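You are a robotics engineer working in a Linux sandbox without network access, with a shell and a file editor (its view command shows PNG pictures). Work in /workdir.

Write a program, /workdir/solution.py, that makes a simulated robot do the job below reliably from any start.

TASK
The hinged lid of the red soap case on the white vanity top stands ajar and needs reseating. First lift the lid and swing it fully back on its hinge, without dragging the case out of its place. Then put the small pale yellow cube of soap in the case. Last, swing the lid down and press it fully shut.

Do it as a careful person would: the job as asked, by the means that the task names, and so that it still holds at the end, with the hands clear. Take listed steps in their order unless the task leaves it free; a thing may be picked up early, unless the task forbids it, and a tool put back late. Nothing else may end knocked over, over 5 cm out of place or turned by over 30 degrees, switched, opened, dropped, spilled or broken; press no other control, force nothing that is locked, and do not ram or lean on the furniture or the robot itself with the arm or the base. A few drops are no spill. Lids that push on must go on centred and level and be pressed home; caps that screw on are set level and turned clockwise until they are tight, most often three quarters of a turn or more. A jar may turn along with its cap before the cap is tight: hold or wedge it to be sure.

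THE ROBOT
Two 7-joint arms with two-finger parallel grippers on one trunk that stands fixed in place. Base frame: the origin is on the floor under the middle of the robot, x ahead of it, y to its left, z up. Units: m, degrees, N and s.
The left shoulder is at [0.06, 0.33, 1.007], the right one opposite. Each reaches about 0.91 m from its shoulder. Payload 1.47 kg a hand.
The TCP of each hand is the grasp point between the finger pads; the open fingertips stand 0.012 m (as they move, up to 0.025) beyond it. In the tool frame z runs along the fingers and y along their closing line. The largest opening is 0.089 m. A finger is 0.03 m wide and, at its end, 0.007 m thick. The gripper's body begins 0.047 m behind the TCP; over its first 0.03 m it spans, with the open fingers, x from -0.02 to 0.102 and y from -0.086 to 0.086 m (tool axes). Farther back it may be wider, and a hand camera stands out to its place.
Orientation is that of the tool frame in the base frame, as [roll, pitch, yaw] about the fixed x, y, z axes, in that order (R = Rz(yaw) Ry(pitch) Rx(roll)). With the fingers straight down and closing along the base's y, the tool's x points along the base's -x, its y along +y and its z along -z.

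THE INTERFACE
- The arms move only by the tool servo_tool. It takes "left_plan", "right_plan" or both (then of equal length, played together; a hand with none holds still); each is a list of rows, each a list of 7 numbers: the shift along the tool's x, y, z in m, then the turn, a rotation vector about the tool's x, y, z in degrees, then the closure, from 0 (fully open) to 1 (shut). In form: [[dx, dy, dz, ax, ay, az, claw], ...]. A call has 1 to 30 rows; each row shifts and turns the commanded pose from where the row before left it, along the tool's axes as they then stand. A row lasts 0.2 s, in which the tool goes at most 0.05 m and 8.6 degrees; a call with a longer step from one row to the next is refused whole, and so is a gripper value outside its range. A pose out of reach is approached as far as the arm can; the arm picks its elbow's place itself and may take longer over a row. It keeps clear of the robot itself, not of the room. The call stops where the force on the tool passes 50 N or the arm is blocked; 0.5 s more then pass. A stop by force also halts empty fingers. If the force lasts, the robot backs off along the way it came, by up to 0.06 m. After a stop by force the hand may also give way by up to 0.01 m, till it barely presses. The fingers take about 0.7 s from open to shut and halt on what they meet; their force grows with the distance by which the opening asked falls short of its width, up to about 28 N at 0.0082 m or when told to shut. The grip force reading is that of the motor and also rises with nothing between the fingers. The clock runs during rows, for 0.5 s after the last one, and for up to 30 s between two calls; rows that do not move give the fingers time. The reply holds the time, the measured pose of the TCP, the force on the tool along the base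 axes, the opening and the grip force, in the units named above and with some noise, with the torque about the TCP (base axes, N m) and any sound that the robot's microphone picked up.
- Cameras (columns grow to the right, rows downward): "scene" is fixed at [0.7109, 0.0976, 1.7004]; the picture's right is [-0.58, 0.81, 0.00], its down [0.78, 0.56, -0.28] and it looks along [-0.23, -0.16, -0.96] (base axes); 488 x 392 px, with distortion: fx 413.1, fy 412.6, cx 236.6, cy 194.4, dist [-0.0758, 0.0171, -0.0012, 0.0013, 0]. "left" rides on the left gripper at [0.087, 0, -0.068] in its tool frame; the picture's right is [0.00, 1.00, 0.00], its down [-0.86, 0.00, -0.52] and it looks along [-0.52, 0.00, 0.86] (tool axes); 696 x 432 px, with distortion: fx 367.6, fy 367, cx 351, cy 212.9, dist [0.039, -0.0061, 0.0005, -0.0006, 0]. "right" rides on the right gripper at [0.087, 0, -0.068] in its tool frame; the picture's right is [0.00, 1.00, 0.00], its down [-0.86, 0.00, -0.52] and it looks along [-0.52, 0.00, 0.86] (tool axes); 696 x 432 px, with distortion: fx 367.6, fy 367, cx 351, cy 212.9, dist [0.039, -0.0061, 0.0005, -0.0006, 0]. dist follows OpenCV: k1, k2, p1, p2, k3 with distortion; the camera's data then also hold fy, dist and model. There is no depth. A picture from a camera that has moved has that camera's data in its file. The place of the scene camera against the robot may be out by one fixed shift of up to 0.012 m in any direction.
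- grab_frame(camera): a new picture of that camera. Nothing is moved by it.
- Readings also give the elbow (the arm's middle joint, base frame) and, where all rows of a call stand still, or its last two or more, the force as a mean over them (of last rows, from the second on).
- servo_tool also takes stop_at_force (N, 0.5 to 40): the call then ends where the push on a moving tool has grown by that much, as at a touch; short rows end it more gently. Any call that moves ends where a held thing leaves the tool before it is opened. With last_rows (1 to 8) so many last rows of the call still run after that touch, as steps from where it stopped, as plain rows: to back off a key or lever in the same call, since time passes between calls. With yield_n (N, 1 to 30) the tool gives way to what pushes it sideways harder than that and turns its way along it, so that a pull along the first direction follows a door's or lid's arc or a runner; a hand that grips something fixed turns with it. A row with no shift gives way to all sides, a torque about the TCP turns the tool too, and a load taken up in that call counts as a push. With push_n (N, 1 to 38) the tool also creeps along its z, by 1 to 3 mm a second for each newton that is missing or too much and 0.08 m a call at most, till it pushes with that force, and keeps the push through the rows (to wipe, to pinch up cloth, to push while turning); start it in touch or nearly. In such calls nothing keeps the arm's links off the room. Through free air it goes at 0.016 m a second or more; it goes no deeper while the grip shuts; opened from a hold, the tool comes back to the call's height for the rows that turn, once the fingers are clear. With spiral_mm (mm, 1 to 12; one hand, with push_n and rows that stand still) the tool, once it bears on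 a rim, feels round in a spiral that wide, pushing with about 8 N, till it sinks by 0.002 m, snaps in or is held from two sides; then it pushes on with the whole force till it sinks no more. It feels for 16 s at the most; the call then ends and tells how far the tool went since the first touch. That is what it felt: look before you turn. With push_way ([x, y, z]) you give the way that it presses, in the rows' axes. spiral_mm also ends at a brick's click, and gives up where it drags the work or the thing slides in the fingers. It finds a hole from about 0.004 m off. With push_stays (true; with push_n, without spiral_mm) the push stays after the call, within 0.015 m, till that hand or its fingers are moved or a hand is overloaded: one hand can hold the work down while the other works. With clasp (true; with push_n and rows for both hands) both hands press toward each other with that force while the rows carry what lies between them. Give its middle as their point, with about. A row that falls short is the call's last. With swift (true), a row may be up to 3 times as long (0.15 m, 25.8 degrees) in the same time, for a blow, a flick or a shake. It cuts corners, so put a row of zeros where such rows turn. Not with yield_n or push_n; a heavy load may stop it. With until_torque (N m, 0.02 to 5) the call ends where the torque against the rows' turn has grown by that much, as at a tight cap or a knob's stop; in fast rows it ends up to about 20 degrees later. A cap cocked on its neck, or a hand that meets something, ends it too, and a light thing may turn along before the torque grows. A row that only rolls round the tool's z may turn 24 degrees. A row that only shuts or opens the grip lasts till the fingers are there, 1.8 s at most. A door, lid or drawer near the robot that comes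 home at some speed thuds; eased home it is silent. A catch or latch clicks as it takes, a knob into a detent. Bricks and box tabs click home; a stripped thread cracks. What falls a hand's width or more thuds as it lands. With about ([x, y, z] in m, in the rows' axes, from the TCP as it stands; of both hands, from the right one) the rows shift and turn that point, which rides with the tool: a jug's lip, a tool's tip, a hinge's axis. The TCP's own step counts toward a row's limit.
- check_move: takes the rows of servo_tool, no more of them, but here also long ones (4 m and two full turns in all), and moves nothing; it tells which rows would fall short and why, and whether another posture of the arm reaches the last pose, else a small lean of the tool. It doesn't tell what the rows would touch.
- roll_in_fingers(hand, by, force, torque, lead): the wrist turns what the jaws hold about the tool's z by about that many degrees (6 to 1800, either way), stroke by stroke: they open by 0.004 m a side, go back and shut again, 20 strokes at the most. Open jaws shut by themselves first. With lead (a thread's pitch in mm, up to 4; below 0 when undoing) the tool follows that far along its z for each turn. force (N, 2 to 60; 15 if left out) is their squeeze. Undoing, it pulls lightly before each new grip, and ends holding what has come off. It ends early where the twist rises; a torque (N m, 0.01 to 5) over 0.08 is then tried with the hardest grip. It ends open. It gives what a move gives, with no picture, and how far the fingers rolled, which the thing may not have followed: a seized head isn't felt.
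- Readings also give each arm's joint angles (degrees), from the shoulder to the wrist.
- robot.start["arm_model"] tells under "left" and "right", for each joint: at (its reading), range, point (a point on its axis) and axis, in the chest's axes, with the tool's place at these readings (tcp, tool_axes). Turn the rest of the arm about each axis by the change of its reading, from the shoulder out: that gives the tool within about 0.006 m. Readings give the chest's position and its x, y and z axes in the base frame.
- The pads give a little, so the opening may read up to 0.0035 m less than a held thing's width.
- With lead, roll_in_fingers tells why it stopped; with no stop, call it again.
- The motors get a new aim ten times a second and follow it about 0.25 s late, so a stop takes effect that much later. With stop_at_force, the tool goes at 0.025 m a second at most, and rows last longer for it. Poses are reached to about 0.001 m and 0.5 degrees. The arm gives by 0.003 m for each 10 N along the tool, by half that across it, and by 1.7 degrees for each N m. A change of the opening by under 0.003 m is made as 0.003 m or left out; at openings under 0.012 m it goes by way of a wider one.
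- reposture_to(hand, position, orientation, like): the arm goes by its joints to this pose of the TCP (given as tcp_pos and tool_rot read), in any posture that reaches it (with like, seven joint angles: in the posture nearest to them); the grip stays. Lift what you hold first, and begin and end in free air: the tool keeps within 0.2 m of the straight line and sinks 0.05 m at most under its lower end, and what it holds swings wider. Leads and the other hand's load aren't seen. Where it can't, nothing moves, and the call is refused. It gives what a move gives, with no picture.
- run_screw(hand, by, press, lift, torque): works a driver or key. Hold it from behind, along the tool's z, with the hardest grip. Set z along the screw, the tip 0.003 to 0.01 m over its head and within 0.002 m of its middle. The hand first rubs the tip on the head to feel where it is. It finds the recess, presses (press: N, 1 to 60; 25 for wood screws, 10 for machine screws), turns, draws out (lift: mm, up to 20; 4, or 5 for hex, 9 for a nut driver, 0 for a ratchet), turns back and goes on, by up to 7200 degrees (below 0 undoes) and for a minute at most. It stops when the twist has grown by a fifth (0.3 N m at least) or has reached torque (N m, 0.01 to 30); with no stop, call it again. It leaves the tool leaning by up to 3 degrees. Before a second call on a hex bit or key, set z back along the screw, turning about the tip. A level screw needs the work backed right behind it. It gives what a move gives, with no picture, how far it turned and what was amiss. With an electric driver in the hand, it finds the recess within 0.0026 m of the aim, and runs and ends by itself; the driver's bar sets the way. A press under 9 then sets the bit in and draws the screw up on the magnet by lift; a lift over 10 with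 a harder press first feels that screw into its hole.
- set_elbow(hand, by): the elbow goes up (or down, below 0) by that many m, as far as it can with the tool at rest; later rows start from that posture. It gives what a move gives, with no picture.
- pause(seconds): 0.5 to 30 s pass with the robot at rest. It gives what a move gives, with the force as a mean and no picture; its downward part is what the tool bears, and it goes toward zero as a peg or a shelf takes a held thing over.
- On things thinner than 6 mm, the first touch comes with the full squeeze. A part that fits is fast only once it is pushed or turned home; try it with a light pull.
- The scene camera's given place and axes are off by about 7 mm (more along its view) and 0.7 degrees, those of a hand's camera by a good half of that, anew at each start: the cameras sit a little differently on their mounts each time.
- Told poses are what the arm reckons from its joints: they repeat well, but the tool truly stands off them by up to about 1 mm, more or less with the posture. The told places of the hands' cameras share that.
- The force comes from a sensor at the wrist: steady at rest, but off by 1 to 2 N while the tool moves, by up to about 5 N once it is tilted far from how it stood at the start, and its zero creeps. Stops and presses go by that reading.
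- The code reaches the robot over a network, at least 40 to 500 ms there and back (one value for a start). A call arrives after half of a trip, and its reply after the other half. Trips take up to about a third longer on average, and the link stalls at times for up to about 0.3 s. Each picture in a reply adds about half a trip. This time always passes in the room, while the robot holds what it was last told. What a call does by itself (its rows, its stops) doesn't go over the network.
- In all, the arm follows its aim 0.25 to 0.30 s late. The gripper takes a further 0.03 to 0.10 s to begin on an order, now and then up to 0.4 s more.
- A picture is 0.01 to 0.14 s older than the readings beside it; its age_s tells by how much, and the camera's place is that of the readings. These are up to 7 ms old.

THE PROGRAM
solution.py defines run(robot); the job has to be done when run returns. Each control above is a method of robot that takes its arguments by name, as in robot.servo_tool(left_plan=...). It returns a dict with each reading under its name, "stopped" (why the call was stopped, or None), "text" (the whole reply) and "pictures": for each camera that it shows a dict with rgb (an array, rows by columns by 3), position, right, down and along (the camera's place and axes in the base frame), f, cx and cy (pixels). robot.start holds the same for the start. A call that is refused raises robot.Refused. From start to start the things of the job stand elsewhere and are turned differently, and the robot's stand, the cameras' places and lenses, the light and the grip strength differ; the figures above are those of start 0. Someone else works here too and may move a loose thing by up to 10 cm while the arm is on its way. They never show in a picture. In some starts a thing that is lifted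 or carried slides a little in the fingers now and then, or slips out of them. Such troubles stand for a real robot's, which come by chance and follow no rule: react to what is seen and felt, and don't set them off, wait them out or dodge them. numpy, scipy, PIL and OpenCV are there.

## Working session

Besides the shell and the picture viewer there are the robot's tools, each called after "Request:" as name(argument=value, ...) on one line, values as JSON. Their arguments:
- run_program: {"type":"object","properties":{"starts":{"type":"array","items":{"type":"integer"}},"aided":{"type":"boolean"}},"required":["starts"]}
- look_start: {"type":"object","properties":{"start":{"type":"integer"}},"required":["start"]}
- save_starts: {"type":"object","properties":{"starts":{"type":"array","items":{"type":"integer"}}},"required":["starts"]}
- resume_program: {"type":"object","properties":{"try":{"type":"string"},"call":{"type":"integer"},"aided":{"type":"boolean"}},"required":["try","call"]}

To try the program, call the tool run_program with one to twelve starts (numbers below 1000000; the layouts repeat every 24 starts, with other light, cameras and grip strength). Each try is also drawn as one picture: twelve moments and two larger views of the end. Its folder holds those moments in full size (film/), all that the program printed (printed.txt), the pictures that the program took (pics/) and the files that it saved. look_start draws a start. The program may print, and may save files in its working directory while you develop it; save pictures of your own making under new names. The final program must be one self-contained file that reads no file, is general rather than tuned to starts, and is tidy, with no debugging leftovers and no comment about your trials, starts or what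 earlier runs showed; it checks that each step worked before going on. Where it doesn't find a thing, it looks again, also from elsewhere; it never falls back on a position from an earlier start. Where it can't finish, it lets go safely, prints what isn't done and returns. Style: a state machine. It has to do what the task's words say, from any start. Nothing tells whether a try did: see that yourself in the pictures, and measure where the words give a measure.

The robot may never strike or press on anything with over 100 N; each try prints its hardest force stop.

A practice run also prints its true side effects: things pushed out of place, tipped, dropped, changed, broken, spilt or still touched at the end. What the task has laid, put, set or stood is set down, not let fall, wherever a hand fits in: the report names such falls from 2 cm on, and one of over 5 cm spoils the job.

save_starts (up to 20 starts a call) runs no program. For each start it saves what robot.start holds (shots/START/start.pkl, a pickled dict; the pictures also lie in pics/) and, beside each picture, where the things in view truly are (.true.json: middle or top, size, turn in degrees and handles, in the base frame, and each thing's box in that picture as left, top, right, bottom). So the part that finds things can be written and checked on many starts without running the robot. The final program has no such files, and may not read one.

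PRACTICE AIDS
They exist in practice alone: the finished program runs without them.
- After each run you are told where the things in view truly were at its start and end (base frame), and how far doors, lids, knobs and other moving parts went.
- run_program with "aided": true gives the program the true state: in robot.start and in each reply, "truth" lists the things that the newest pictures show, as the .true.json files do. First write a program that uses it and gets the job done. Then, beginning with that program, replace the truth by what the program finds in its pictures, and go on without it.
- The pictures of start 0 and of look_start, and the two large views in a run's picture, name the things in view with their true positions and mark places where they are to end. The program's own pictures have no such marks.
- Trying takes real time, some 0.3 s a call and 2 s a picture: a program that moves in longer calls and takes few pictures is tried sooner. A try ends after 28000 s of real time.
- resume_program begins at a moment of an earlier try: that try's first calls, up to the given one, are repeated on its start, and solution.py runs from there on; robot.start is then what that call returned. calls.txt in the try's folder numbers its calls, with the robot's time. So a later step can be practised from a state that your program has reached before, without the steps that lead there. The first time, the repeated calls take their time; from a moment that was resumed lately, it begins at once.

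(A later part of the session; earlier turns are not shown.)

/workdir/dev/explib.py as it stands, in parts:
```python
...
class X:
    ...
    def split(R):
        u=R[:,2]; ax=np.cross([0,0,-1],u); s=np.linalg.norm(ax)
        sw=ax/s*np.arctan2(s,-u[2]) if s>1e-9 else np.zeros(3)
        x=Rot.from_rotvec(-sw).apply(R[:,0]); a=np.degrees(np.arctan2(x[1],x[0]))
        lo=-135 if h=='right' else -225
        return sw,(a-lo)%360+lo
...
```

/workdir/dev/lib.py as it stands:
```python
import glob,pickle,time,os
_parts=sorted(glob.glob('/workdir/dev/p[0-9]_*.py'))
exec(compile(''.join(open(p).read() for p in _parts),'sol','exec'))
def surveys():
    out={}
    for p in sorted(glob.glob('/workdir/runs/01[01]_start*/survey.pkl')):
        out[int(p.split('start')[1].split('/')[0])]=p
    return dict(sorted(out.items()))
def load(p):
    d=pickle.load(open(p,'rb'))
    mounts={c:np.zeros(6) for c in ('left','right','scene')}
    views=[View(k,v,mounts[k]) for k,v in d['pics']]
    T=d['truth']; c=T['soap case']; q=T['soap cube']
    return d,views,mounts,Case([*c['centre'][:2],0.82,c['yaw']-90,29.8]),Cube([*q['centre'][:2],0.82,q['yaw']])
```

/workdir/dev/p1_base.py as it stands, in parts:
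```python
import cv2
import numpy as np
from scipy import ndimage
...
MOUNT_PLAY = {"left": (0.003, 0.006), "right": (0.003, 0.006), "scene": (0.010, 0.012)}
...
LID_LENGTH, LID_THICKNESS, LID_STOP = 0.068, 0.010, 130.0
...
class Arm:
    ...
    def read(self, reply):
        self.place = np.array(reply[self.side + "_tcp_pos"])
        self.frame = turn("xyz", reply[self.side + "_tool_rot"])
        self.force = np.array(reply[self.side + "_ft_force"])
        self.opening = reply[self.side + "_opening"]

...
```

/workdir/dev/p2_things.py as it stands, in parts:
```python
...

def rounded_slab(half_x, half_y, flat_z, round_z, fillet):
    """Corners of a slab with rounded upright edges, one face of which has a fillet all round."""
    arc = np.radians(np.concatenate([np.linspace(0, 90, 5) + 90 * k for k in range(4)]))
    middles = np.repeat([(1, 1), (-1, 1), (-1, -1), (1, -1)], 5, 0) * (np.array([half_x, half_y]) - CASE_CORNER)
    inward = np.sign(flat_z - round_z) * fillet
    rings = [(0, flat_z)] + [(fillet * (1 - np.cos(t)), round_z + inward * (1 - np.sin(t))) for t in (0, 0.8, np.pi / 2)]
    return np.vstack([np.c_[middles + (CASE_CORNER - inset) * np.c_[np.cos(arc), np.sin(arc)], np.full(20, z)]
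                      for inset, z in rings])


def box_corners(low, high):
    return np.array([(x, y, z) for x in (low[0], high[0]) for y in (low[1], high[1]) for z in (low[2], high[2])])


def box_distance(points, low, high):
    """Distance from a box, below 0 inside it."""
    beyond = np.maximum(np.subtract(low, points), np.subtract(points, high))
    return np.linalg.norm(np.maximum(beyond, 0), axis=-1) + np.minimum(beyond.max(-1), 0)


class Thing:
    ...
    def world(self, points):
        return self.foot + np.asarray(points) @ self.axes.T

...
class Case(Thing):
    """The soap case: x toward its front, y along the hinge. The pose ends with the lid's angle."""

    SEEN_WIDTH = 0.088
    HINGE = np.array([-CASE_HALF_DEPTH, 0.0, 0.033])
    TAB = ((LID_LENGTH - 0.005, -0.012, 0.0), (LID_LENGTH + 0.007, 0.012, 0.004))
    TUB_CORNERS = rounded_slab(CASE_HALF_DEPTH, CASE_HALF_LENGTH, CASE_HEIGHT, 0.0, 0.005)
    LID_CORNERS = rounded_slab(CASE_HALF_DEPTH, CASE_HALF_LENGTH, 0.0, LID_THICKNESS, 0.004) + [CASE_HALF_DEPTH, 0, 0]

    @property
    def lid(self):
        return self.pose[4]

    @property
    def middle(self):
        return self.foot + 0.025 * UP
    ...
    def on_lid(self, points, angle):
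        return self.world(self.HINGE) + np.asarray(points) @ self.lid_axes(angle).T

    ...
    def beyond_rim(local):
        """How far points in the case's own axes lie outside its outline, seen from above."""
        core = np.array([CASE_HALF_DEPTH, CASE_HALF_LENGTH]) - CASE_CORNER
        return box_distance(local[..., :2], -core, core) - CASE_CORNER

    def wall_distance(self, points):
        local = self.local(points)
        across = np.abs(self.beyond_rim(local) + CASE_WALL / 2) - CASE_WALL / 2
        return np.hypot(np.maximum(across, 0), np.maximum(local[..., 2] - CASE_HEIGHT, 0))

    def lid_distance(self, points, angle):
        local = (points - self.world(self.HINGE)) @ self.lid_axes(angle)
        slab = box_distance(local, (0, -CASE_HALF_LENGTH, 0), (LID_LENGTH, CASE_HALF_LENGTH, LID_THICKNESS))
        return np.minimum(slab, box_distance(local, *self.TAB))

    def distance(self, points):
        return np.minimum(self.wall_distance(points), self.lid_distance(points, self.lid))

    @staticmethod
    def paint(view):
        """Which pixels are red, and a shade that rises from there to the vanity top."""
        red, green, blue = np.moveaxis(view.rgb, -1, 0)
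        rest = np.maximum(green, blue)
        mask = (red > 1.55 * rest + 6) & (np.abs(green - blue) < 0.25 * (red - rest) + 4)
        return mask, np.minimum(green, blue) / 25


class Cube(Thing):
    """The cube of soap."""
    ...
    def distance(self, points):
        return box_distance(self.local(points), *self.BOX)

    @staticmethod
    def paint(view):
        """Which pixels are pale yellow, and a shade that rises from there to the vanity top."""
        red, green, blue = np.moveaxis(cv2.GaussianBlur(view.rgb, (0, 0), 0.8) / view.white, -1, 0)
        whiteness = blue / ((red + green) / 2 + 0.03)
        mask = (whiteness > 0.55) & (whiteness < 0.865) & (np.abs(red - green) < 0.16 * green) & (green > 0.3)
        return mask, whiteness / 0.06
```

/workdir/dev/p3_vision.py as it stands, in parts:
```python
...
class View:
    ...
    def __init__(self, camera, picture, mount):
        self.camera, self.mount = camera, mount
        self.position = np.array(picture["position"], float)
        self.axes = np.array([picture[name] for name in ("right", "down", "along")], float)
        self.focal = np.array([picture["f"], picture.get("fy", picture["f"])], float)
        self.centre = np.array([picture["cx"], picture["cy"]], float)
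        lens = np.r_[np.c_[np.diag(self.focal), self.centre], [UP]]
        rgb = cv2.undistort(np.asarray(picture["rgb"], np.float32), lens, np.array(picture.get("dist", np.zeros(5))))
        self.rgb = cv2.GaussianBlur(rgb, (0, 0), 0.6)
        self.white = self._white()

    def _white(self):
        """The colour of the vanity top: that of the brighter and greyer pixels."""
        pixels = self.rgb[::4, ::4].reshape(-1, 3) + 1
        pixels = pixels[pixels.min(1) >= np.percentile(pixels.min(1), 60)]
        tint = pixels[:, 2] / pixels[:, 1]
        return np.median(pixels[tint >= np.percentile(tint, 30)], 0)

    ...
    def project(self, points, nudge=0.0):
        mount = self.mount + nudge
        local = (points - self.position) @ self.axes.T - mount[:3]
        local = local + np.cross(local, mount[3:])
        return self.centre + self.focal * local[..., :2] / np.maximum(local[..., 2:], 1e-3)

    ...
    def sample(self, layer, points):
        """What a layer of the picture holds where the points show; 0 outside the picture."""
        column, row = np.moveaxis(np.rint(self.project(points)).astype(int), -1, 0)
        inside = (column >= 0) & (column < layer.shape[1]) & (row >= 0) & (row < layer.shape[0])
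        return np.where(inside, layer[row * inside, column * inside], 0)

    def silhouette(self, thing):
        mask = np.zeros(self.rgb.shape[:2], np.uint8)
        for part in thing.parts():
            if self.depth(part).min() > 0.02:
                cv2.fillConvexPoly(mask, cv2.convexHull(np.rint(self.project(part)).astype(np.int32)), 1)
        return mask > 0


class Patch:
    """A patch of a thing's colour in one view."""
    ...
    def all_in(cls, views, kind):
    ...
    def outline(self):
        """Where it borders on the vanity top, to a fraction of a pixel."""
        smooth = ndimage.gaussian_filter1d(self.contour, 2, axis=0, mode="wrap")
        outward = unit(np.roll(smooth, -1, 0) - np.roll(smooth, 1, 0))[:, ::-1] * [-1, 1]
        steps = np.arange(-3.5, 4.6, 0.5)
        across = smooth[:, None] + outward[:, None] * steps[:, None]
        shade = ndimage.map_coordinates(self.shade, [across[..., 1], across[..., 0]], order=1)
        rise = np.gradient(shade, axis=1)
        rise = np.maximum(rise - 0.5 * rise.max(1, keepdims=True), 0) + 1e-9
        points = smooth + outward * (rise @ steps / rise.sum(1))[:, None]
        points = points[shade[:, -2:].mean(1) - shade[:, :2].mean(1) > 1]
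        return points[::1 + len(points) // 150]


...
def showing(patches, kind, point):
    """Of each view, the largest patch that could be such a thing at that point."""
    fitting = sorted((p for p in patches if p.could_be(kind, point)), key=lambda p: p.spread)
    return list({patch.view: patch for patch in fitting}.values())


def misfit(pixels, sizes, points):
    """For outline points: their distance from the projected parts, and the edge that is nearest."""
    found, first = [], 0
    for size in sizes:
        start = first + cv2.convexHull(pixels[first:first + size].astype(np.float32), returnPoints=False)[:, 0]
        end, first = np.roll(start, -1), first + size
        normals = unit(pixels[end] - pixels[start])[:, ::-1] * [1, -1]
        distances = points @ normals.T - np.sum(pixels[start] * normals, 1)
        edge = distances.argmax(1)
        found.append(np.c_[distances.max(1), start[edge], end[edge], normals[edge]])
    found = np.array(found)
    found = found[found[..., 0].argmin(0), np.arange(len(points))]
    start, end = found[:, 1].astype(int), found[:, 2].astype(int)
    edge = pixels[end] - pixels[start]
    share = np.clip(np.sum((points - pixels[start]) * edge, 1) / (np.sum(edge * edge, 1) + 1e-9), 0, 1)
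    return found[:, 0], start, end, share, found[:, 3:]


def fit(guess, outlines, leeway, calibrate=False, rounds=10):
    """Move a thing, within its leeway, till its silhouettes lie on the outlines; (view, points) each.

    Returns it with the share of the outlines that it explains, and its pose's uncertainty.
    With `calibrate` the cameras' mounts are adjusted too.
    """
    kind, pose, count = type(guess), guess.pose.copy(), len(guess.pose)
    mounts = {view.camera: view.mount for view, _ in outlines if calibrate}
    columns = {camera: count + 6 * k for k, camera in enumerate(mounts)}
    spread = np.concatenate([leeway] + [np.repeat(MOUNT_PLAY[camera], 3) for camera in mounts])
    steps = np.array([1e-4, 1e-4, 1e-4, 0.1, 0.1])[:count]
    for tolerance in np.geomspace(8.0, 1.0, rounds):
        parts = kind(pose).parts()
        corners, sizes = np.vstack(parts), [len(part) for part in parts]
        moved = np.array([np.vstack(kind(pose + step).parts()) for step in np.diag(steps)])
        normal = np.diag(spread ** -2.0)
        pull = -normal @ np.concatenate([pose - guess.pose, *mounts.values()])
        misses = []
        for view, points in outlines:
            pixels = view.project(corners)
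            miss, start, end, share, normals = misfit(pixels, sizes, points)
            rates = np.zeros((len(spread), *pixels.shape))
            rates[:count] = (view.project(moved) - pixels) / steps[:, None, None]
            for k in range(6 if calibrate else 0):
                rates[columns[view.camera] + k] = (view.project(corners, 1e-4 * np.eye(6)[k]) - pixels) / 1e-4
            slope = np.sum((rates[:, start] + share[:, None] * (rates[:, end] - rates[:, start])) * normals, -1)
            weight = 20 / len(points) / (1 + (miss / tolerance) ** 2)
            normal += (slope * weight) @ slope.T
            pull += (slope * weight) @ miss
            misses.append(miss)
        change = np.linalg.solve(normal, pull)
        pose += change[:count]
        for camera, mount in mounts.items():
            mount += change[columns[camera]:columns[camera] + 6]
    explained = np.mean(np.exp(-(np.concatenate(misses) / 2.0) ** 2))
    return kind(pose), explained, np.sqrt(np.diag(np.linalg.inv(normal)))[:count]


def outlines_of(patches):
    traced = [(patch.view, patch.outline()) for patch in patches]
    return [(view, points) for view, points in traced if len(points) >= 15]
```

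View /workdir/view/a.png

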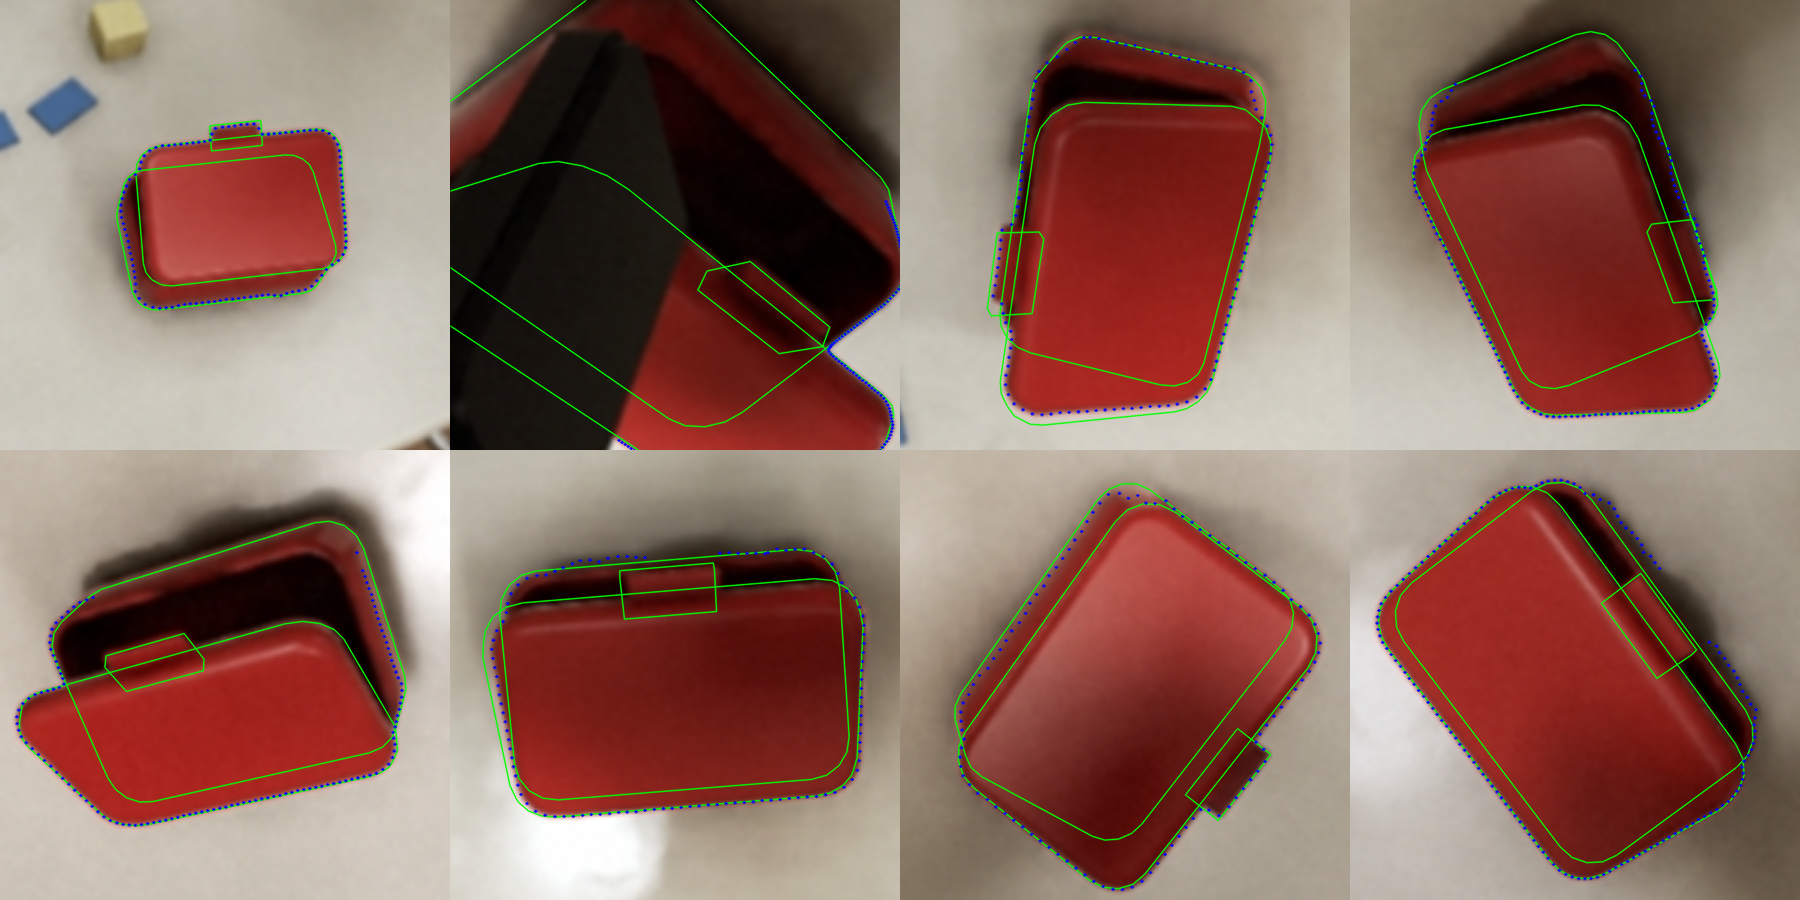

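```bash
cd /workdir/dev && python - <<'E'
s=open('p3_vision.py').read()
old=s[s.index("def fit("):s.index("def outlines_of")]
new='''def fit(guess, outlines, leeway, calibrate=False, rounds=10):
    """Move a thing, within its leeway, till its silhouettes lie on the outlines, each a view and its points.

    With `calibrate` the cameras' mounts may give too.
    """
    kind, count = type(guess), len(guess.pose)
    mounts = {view.camera: view.mount for view, _ in outlines if calibrate}
    slots = {camera: slice(count + 6 * k, count + 6 * k + 6) for k, camera in enumerate(mounts)}
    stiffness = np.concatenate([leeway] + [np.repeat(MOUNT_PLAY[camera], 3) for camera in mounts]) ** -2.0
    spent = np.concatenate([np.zeros(count), *mounts.values()])
    change, step = np.zeros(len(spent)), 1e-5
    for tolerance in np.geomspace(8.0, 1.0, rounds):
        pose = guess.pose + change[:count]
        parts = kind(pose).parts()
        corners, sizes = np.vstack(parts), [len(part) for part in parts]
        moved = np.array([np.vstack(kind(pose + nudge).parts()) for nudge in step * np.eye(count)])
        normal, pull, misses = np.diag(stiffness), -stiffness * (spent + change), []
        for view, points in outlines:
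            nudge = change[slots[view.camera]] if calibrate else 0.0
            pixels = view.project(corners, nudge)
            miss, start, end, share, normals = misfit(pixels, sizes, points)
            rates = np.zeros((len(change), *pixels.shape))
            rates[:count] = view.project(moved, nudge) - pixels
            if calibrate:
                rates[slots[view.camera]] = [view.project(corners, nudge + d) - pixels for d in step * np.eye(6)]
            slope = np.sum((rates[:, start] + share[:, None] * (rates[:, end] - rates[:, start])) * normals, -1) / step
            weight = WEIGHT / len(points) / (1 + (miss / tolerance) ** 2)
            normal += (slope * weight) @ slope.T
            pull += (slope * weight) @ miss
            misses.append(miss)
        change += np.linalg.solve(normal, pull)
    return Fit(kind(guess.pose + change[:count]), np.mean(np.exp(-(np.concatenate(misses) / 2.0) ** 2)),
               np.sqrt(np.diag(np.linalg.inv(normal)))[:count], {c: change[slot] for c, slot in slots.items()})


'''
s=s.replace(old,new)
s=s.replace("def misfit(","WEIGHT = 20\nFit = namedtuple(\"Fit\", \"thing explained doubt mount_changes\")\n\n\ndef misfit(")
s=s.replace("""        points = points[shade[:, -2:].mean(1) - shade[:, :2].mean(1) > 1]
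""","""        beyond = ndimage.map_coordinates(self.view.greyness, [across[:, -1, 1], across[:, -1, 0]], order=1)
        points = points[(shade[:, -2:].mean(1) - shade[:, :2].mean(1) > 1) & (beyond > 0.55)]
""")
s=s.replace("""        self.white = self._white()
""","""        self.white = self._white()
        self.greyness = (self.rgb / self.white).min(2) / ((self.rgb / self.white).max(2) + 0.15)
""")
open('p3_vision.py','w').write(s)
s=open('p1_base.py').read()
s=s.replace("import cv2\n","from collections import namedtuple\n\nimport cv2\n",1)
open('p1_base.py','w').write(s)
s=open('p2_things.py').read()
s=s.replace("return mask, np.minimum(green, blue) / 25","return mask, (rest - red) / 15 if MODE else np.minimum(green, blue) / 25")
s=s.replace("def rounded_slab","MODE=1\ndef rounded_slab")
open('p2_things.py','w').write(s)
E
cat > t_shape.py <<'E'
import lib
from lib import *
names='hd hl h fb cr ld ll l0 l1 fl lr tw tr t0 t1'.split()
g0=np.array([.034,.05,.032,.005,.012,.034,.05,0,.010,.004,.012,.012,.075,0,.004])
class S(Case):
    def parts(s):
        hd,hl,h,fb,cr,ld,ll,l0,l1,fl,lr,tw,tr,t0,t1=s.pose[5:]
        lib.CASE_CORNER=cr; a=rounded_slab(hd,hl,h,0,fb)
        lib.CASE_CORNER=lr; b=rounded_slab(ld,ll,l0,l1,fl)+[.034,0,0]
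        return [s.world(a),s.on_lid(b,s.lid),s.on_lid(box_corners((.06,-tw,t0),(tr,tw,t1)),s.lid)]
for mode in (0,1):
    lib.MODE=mode; G=[];E=[];X=[]
    for s,p in surveys().items():
        d,views,mounts,tc,tq=load(p)
        O=outlines_of(showing(Patch.all_in(views[3:],Case),Case,tc.middle))
        r=fit(tc,O,[.05,.05,.05,60,40],True,12); X.append(np.r_[(r.thing.pose-tc.pose)*[1e3,1e3,1e3,1,1],r.explained])
        r=fit(S([*tc.pose,*g0]),O,[.001,.001,.0002,1,.1]+[.002]*15,True,14)
        G.append(r.thing.pose[5:]);E.append(r.explained)
    print(mode,np.round(np.mean(X,0),2),np.round(np.std(X,0),2),np.mean(E))
    print({n:(round(a*1e3,1),round(b*1e3,1)) for n,a,b in zip(names,np.median(G,0).tolist(),np.std(G,0).tolist())})
E
python t_shape.py
```

```text
0 [ 0.26 -0.05  0.75  0.03  1.77  0.86] [0.8  0.75 1.59 0.21 0.47 0.03] 0.9024629650322025
{'hd': (33.4, 0.5), 'hl': (49.0, 0.3), 'h': (32.5, 0.7), 'fb': (6.8, 0.9), 'cr': (11.5, 0.7), 'ld': (33.5, 0.3), 'll': (49.5, 0.4), 'l0': (2.5, 0.6), 'l1': (10.6, 0.8), 'fl': (3.3, 0.9), 'lr': (11.4, 0.3), 'tw': (11.6, 0.2), 'tr': (73.6, 0.4), 't0': (1.0, 0.7), 't1': (4.1, 0.4)}
1 [-0.02 -0.13  0.86  0.06  1.69  0.86] [0.79 0.71 1.66 0.24 0.68 0.03] 0.9164501453679424
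{'hd': (33.5, 0.3), 'hl': (49.1, 0.4), 'h': (32.6, 0.6), 'fb': (8.0, 0.9), 'cr': (11.4, 0.6), 'ld': (33.3, 0.3), 'll': (49.3, 0.3), 'l0': (2.6, 0.5), 'l1': (10.1, 0.7), 'fl': (3.2, 0.9), 'lr': (11.6, 0.3), 'tw': (11.4, 0.3), 'tr': (73.4, 0.3), 't0': (0.9, 0.6), 't1': (4.0, 0.6)}
```

```bash
cd /workdir/dev && python - <<'E'
s=open('p2_things.py').read()
s=s.replace("return mask, (rest - red) / 15 if MODE else np.minimum(green, blue) / 25","return mask, (rest - red) / 15").replace("MODE=1\n","")
s=s.replace("CASE_HEIGHT, 0.0, 0.005)","CASE_HEIGHT, 0.0, 0.008)")
s=s.replace("CASE_HALF_LENGTH, 0.0, LID_THICKNESS, 0.004)","CASE_HALF_LENGTH, 0.002, LID_THICKNESS, 0.003)")
s=s.replace("(LID_LENGTH + 0.007, 0.012, 0.004)","(LID_LENGTH + 0.006, 0.012, 0.004)")
open('p2_things.py','w').write(s)
s=open('p3_vision.py').read()
s=s.replace("(rise @ steps / rise.sum(1))[:, None]","(rise @ steps / rise.sum(1) + BLEED)[:, None]").replace("WEIGHT = 20","BLEED = 0.6\nWEIGHT = 20")
open('p3_vision.py','w').write(s)
s=open('t_shape.py').read()
s=s.replace("for mode in (0,1):\n    lib.MODE=mode;","for mode,w in ((0.3,20),(0.6,20),(0.9,20),(0.6,6),(0.6,2)):\n    lib.BLEED=mode; lib.WEIGHT=w;").replace(".032,.005,.012,.034,.05,0,.010,.004,.012,.012,.075",".032,.008,.012,.034,.05,0.002,.010,.003,.012,.012,.074")
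open('t_shape.py','w').write(s)
E
python t_shape.py
```

```text
0.3 [-0.22 -0.12  0.7   0.06  0.75  0.9 ] [0.73 0.66 1.59 0.23 0.44 0.03] 0.9200235070882778
{'hd': (33.8, 0.3), 'hl': (49.6, 0.3), 'h': (32.4, 0.6), 'fb': (8.6, 0.9), 'cr': (11.8, 0.6), 'ld': (33.5, 0.3), 'll': (49.5, 0.3), 'l0': (3.1, 0.5), 'l1': (10.4, 0.8), 'fl': (3.0, 0.9), 'lr': (11.7, 0.3), 'tw': (11.6, 0.2), 'tr': (73.6, 0.3), 't0': (0.9, 0.6), 't1': (4.2, 0.7)}
0.6 [-0.31 -0.12  0.97  0.07  0.73  0.91] [0.69 0.66 1.58 0.25 0.42 0.03] 0.9203835432676991
{'hd': (34.0, 0.4), 'hl': (49.9, 0.3), 'h': (32.4, 0.6), 'fb': (8.2, 0.9), 'cr': (12.0, 0.6), 'ld': (33.8, 0.3), 'll': (49.7, 0.3), 'l0': (3.1, 0.5), 'l1': (10.7, 0.8), 'fl': (3.0, 0.9), 'lr': (11.9, 0.3), 'tw': (11.7, 0.3), 'tr': (73.8, 0.3), 't0': (0.8, 0.6), 't1': (4.2, 0.8)}
0.9 [-0.39 -0.13  1.22  0.06  0.68  0.9 ] [0.67 0.67 1.59 0.26 0.46 0.03] 0.9193344578968488
{'hd': (34.3, 0.4), 'hl': (50.1, 0.3), 'h': (32.5, 0.6), 'fb': (7.9, 0.9), 'cr': (12.2, 0.6), 'ld': (34.0, 0.3), 'll': (50.0, 0.3), 'l0': (2.9, 0.6), 'l1': (11.0, 0.8), 'fl': (3.0, 0.9), 'lr': (12.1, 0.3), 'tw': (11.9, 0.3), 'tr': (74.0, 0.3), 't0': (0.8, 0.7), 't1': (4.3, 0.4)}
0.6 [-0.28 -0.09  0.86  0.08  0.73  0.9 ] [0.62 0.64 1.43 0.25 0.48 0.03] 0.9089848564669392
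{'hd': (34.0, 0.3), 'hl': (49.8, 0.3), 'h': (32.2, 0.3), 'fb': (8.1, 0.5), 'cr': (12.0, 0.4), 'ld': (33.7, 0.3), 'll': (49.8, 0.3), 'l0': (2.6, 0.4), 'l1': (10.5, 0.6), 'fl': (2.9, 0.5), 'lr': (12.0, 0.2), 'tw': (11.9, 0.2), 'tr': (73.8, 0.3), 't0': (0.4, 0.3), 't1': (4.1, 0.2)}
0.6 [-0.28 -0.06  0.85  0.08  0.7   0.88] [0.62 0.65 1.56 0.25 0.59 0.03] 0.8854506710528769
{'hd': (34.0, 0.2), 'hl': (49.9, 0.3), 'h': (32.1, 0.2), 'fb': (8.1, 0.3), 'cr': (12.0, 0.2), 'ld': (33.7, 0.3), 'll': (49.8, 0.3), 'l0': (2.3, 0.2), 'l1': (10.4, 0.5), 'fl': (2.9, 0.3), 'lr': (12.0, 0.1), 'tw': (12.0, 0.1), 'tr': (73.9, 0.3), 't0': (0.2, 0.1), 't1': (4.0, 0.1)}
```

```bash
cd /workdir/dev && sed -i 's/CASE_HALF_LENGTH, 0.002, LID_THICKNESS, 0.003)/CASE_HALF_LENGTH, 0.003, LID_THICKNESS, 0.003)/' p2_things.py && python - <<'E'
s=open('p3_vision.py').read()
s=s.replace("BLEED = 0.6\nWEIGHT = 20\n","").replace("+ BLEED)","+ 0.6)").replace("WEIGHT / len","8 / len")
s=s.replace("""    def silhouette(self, thing):""","""    def bare_top(self):
        \"\"\"The pixels that show wide, even stretches of the vanity top's white.\"\"\"
        light = np.log(cv2.GaussianBlur(self.rgb / self.white, (0, 0), 1.3) + 0.08)
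        tint = np.abs(light - light.mean(2, keepdims=True)).max(2)
        ridges = np.abs(cv2.Laplacian(light, cv2.CV_32F, ksize=3).mean(2))
        slopes = np.hypot(*np.gradient(light.mean(2)))
        even = (tint < 0.075) & (light.mean(2) > -0.9) & (slopes < 0.02) & (ridges < 0.012 + 4 * np.median(ridges))
        disc = cv2.getStructuringElement(cv2.MORPH_ELLIPSE, (9, 9))
        _, labels, stats, _ = cv2.connectedComponentsWithStats(cv2.erode(even.astype(np.uint8), disc), connectivity=4)
        wide = stats[:, cv2.CC_STAT_AREA] > 0.02 * even.size
        return cv2.dilate((wide[labels] & (labels > 0)).astype(np.uint8), disc) > 0

    def silhouette(self, thing):""")
open('p3_vision.py','w').write(s)
E
cat > t_top.py <<'E'
from lib import *
import sys
ims=[]
for s in map(int,sys.argv[1:]):
    d,views,mounts,tc,tq=load(surveys()[s])
    for v in [views[i] for i in (4,6,7,8,-3,-2,-1,5)]:
        m=v.bare_top(); im=v.rgb[...,::-1].copy(); im[m]=im[m]*[0.7,1,0.7]
        ims.append(cv2.resize(np.clip(im,0,255).astype(np.uint8),(487,302),interpolation=cv2.INTER_AREA))
cv2.imwrite('../view/a.png',np.vstack([np.hstack(ims[i:i+4]) for i in range(0,len(ims),4)]))
E
python t_top.py 6 8 19
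```

```text
(no output)
```

View /workdir/view/a.png

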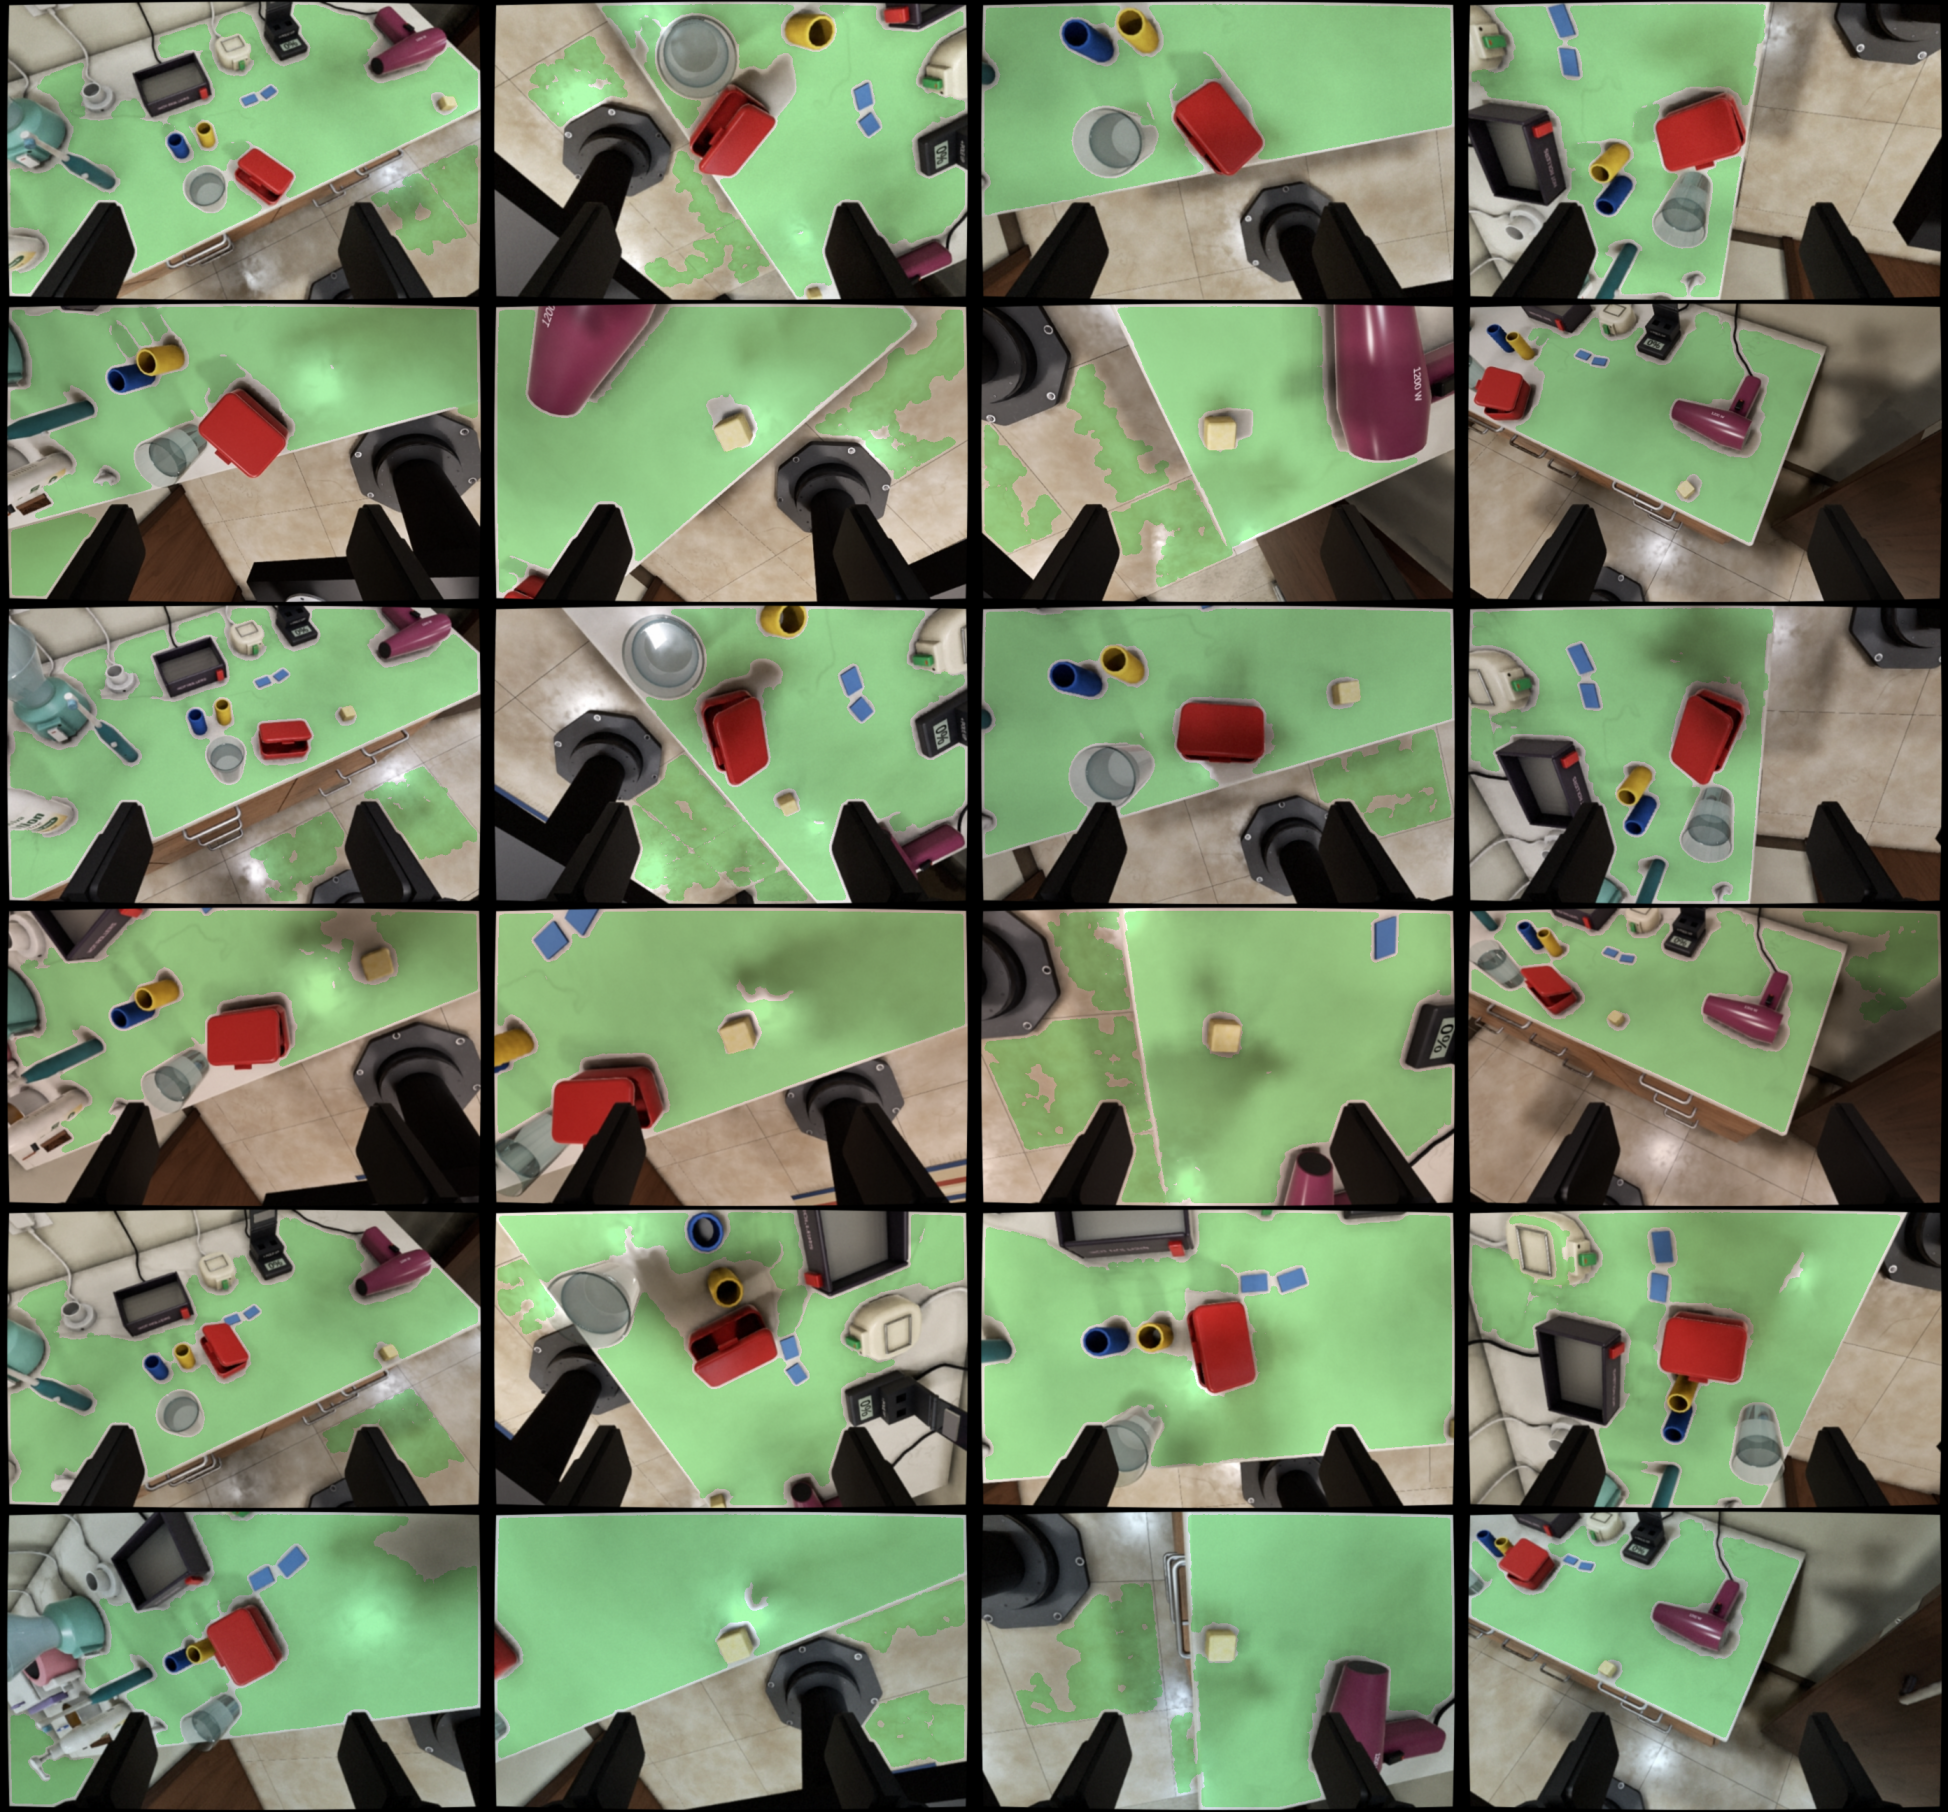

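```bash
cd /workdir/dev && cat > p4_room.py <<'E'


class Clutter:
    """The room that other things take up: all that no picture shows to be free."""

    CELL, TALLEST = 0.006, 0.27

    def __init__(self, top):
        self.top, self.origin = top, np.array([0.36, -0.66, top])
        shape = np.ceil(np.array([0.66, 1.32, self.TALLEST]) / self.CELL).astype(int)
        self.cells = (self.origin + self.CELL * np.moveaxis(np.indices(shape), 0, -1)).astype(np.float32)
        self.free = np.zeros(shape, bool)
        self.looks, self.bare = np.zeros(shape[:2]), np.zeros(shape[:2])
        self.room = None

    def add(self, view, things):
        """Clear what the view sees through on the way to the bare top or to one of the things."""
        bare = view.bare_top()
        self.looks += view.sample(view.rgb.max(2) > 0.2 * view.white.max(), self.cells[:, :, 0])
        self.bare += view.sample(bare, self.cells[:, :, 0])
        sight = np.where(bare, np.inf, 0.0)
        for thing in things:
            shown = ndimage.binary_dilation(thing.paint(view)[0] & view.silhouette(thing), iterations=5)
            sight[shown & ~bare] = view.depth(thing.middle)
        unknown = ~self.free
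        depth = view.depth(self.cells[unknown])
        self.free[unknown] = (depth > 0.02) & (depth < view.sample(sight, self.cells[unknown]))

    def settle(self, things):
        """Keep what stands on the vanity, other than the things, and measure the room round it."""
        labels, _ = ndimage.label(ndimage.binary_opening((self.bare > 0.6 * self.looks) & (self.bare > 1), iterations=2))
        widest = labels == 1 + np.bincount(labels.ravel(), minlength=2)[1:].argmax()
        front = np.percentile([row.argmax() for row in widest.T if row.any()] or [0], 25)
        taken = ~self.free
        taken[:int(front)] = False
        for thing in things:
            taken[taken] = ~thing.holds(self.cells[taken])
        labels, _ = ndimage.label(ndimage.binary_opening(taken, np.ones((2, 2, 2))))
        self.taken = (labels > 0) & np.isin(labels, labels[:, :, :2])
        self.room = ndimage.distance_transform_edt(~self.taken, self.CELL)

    def distance(self, points):
        """How far points are from the clutter and the vanity top."""
        index = (points - self.origin) / self.CELL
        inside = np.clip(index, 0, np.array(self.room.shape) - 1)
        room = ndimage.map_coordinates(self.room, np.moveaxis(inside, -1, 0), order=1)
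        return np.minimum(np.hypot(room, self.CELL * np.linalg.norm(index - inside, axis=-1)), points[..., 2] - self.top)
E
python - <<'E'
s=open('p2_things.py').read()
s=s.replace("""        return np.minimum(self.wall_distance(points), self.lid_distance(points, self.lid))
""","""        return np.minimum(self.wall_distance(points), self.lid_distance(points, self.lid))

    def holds(self, points):
        \"\"\"Which points lie in it or so close that no picture tells them from it.\"\"\"
        local = self.local(points)
        return (self.beyond_rim(local) < 0.012) & (local[..., 2] < 0.09) | (self.lid_distance(points, self.lid) < 0.012)
""")
s=s.replace("""        return box_distance(self.local(points), *self.BOX)
""","""        return box_distance(self.local(points), *self.BOX)

    def holds(self, points):
        return self.distance(points) < 0.016
""")
open('p2_things.py','w').write(s)
E
cat >> lib.py <<'E'
def world(s,cubeviews=True):
    d,views,mounts,tc,tq=load(surveys()[s])
    O=outlines_of(showing(Patch.all_in(views[3:],Case),Case,tc.middle))
    r=fit(tc,O,[.05,.05,.05,60,40],True,12)
    for c,ch in r.mount_changes.items(): mounts[c]+=ch
    case=r.thing; cube=Cube([*tq.foot[:2],case.foot[2],tq.heading])
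    C=Clutter(case.foot[2])
    for v in views[4:]: C.add(v,[case,cube])
    C.settle([case,cube])
    return d,views,case,cube,C
def heightmap(C,things,Z=3):
    h=(C.taken*np.arange(1,C.taken.shape[2]+1)).max(2)*C.CELL
    im=cv2.applyColorMap(np.clip(h/0.2*255,0,255).astype(np.uint8),cv2.COLORMAP_TURBO); im[h==0]=255
    im=cv2.resize(im,None,fx=Z,fy=Z,interpolation=cv2.INTER_NEAREST)
    for t in things:
        for p in t.parts():
            cv2.polylines(im,[cv2.convexHull((((p-C.origin)/C.CELL+.5)[:,1::-1]*Z).astype(np.int32))],True,(0,0,255),1)
    return im
E
cat > t_map.py <<'E'
from lib import *
import sys
ims=[]
for s in map(int,sys.argv[1:]):
    t0=time.time(); d,views,case,cube,C=world(s); print(s,time.time()-t0)
    im=heightmap(C,[case,cube])
    for t in d['truth'].values():
        if t['name'] in('drinking glass','hair roller','electric toothbrush'):
            c=((np.array(t['centre'])-C.origin)/C.CELL+.5)[1::-1]*3
            cv2.circle(im,tuple(c.astype(int)),int(t['size'][0]/2/C.CELL*3),(0,0,0),1)
    im=im[::-1,::-1].copy(); cv2.putText(im,str(s),(5,320),0,0.8,(0,0,0),2); ims.append(im)
while len(ims)%3: ims.append(ims[0]*0)
cv2.imwrite('../view/a.png',np.vstack([np.hstack(ims[i:i+3]) for i in range(0,len(ims),3)]))
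E
python t_map.py 0 1 2 4 5 6 8 12 14 19 21 23
```

```text
0 3.3646328449249268
1 2.7991695404052734
2 2.7571799755096436
4 3.0962257385253906
5 3.985297203063965
6 3.0564732551574707
8 3.3349061012268066
12 2.6418635845184326
14 2.9012503623962402
19 2.5710537433624268
21 2.768980026245117
23 2.4288766384124756
```

View /workdir/view/a.png

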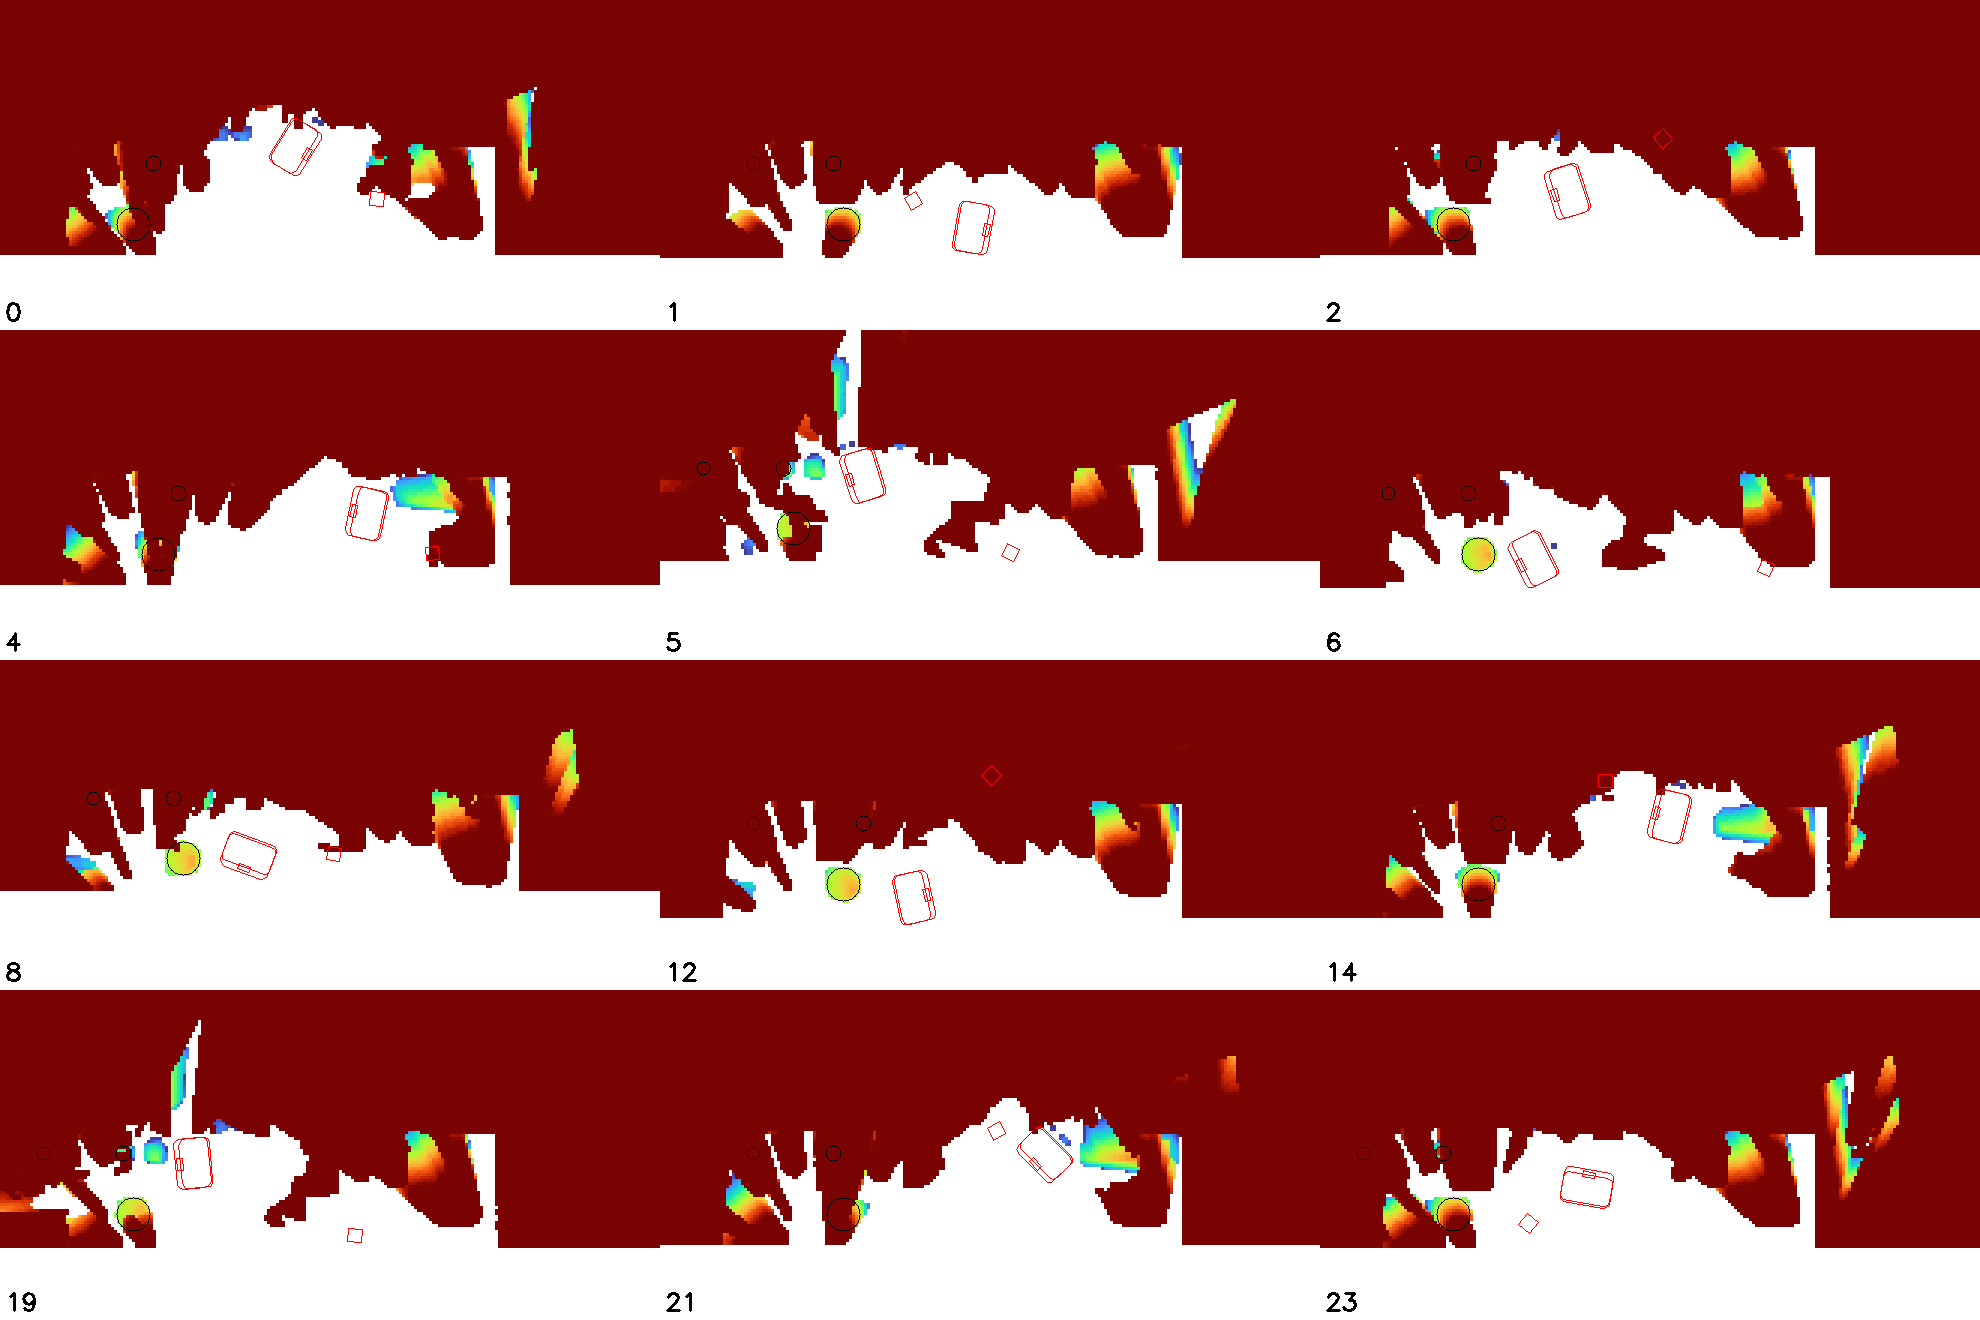

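```bash
cd /workdir/dev && python - <<'E'
s=open('p4_room.py').read()
old=s[s.index("        labels, _ = ndimage.label(ndimage.binary_opening(taken"):s.index("        self.room = ndimage.distance")]
new="""        taken &= ndimage.binary_dilation(taken[:, :, 1], iterations=3)[..., None]
        for level in range(1, taken.shape[2]):
            taken[:, :, level] &= ndimage.binary_dilation(ndimage.binary_opening(taken[:, :, level - 1], np.ones((2, 2))))
        self.taken = taken
"""
s=s.replace(old,new)
open('p4_room.py','w').write(s)
E
python t_map.py 0 1 2 4 5 6 8 12 14 19 21 23 >/dev/null
```

```text
(no output)
```

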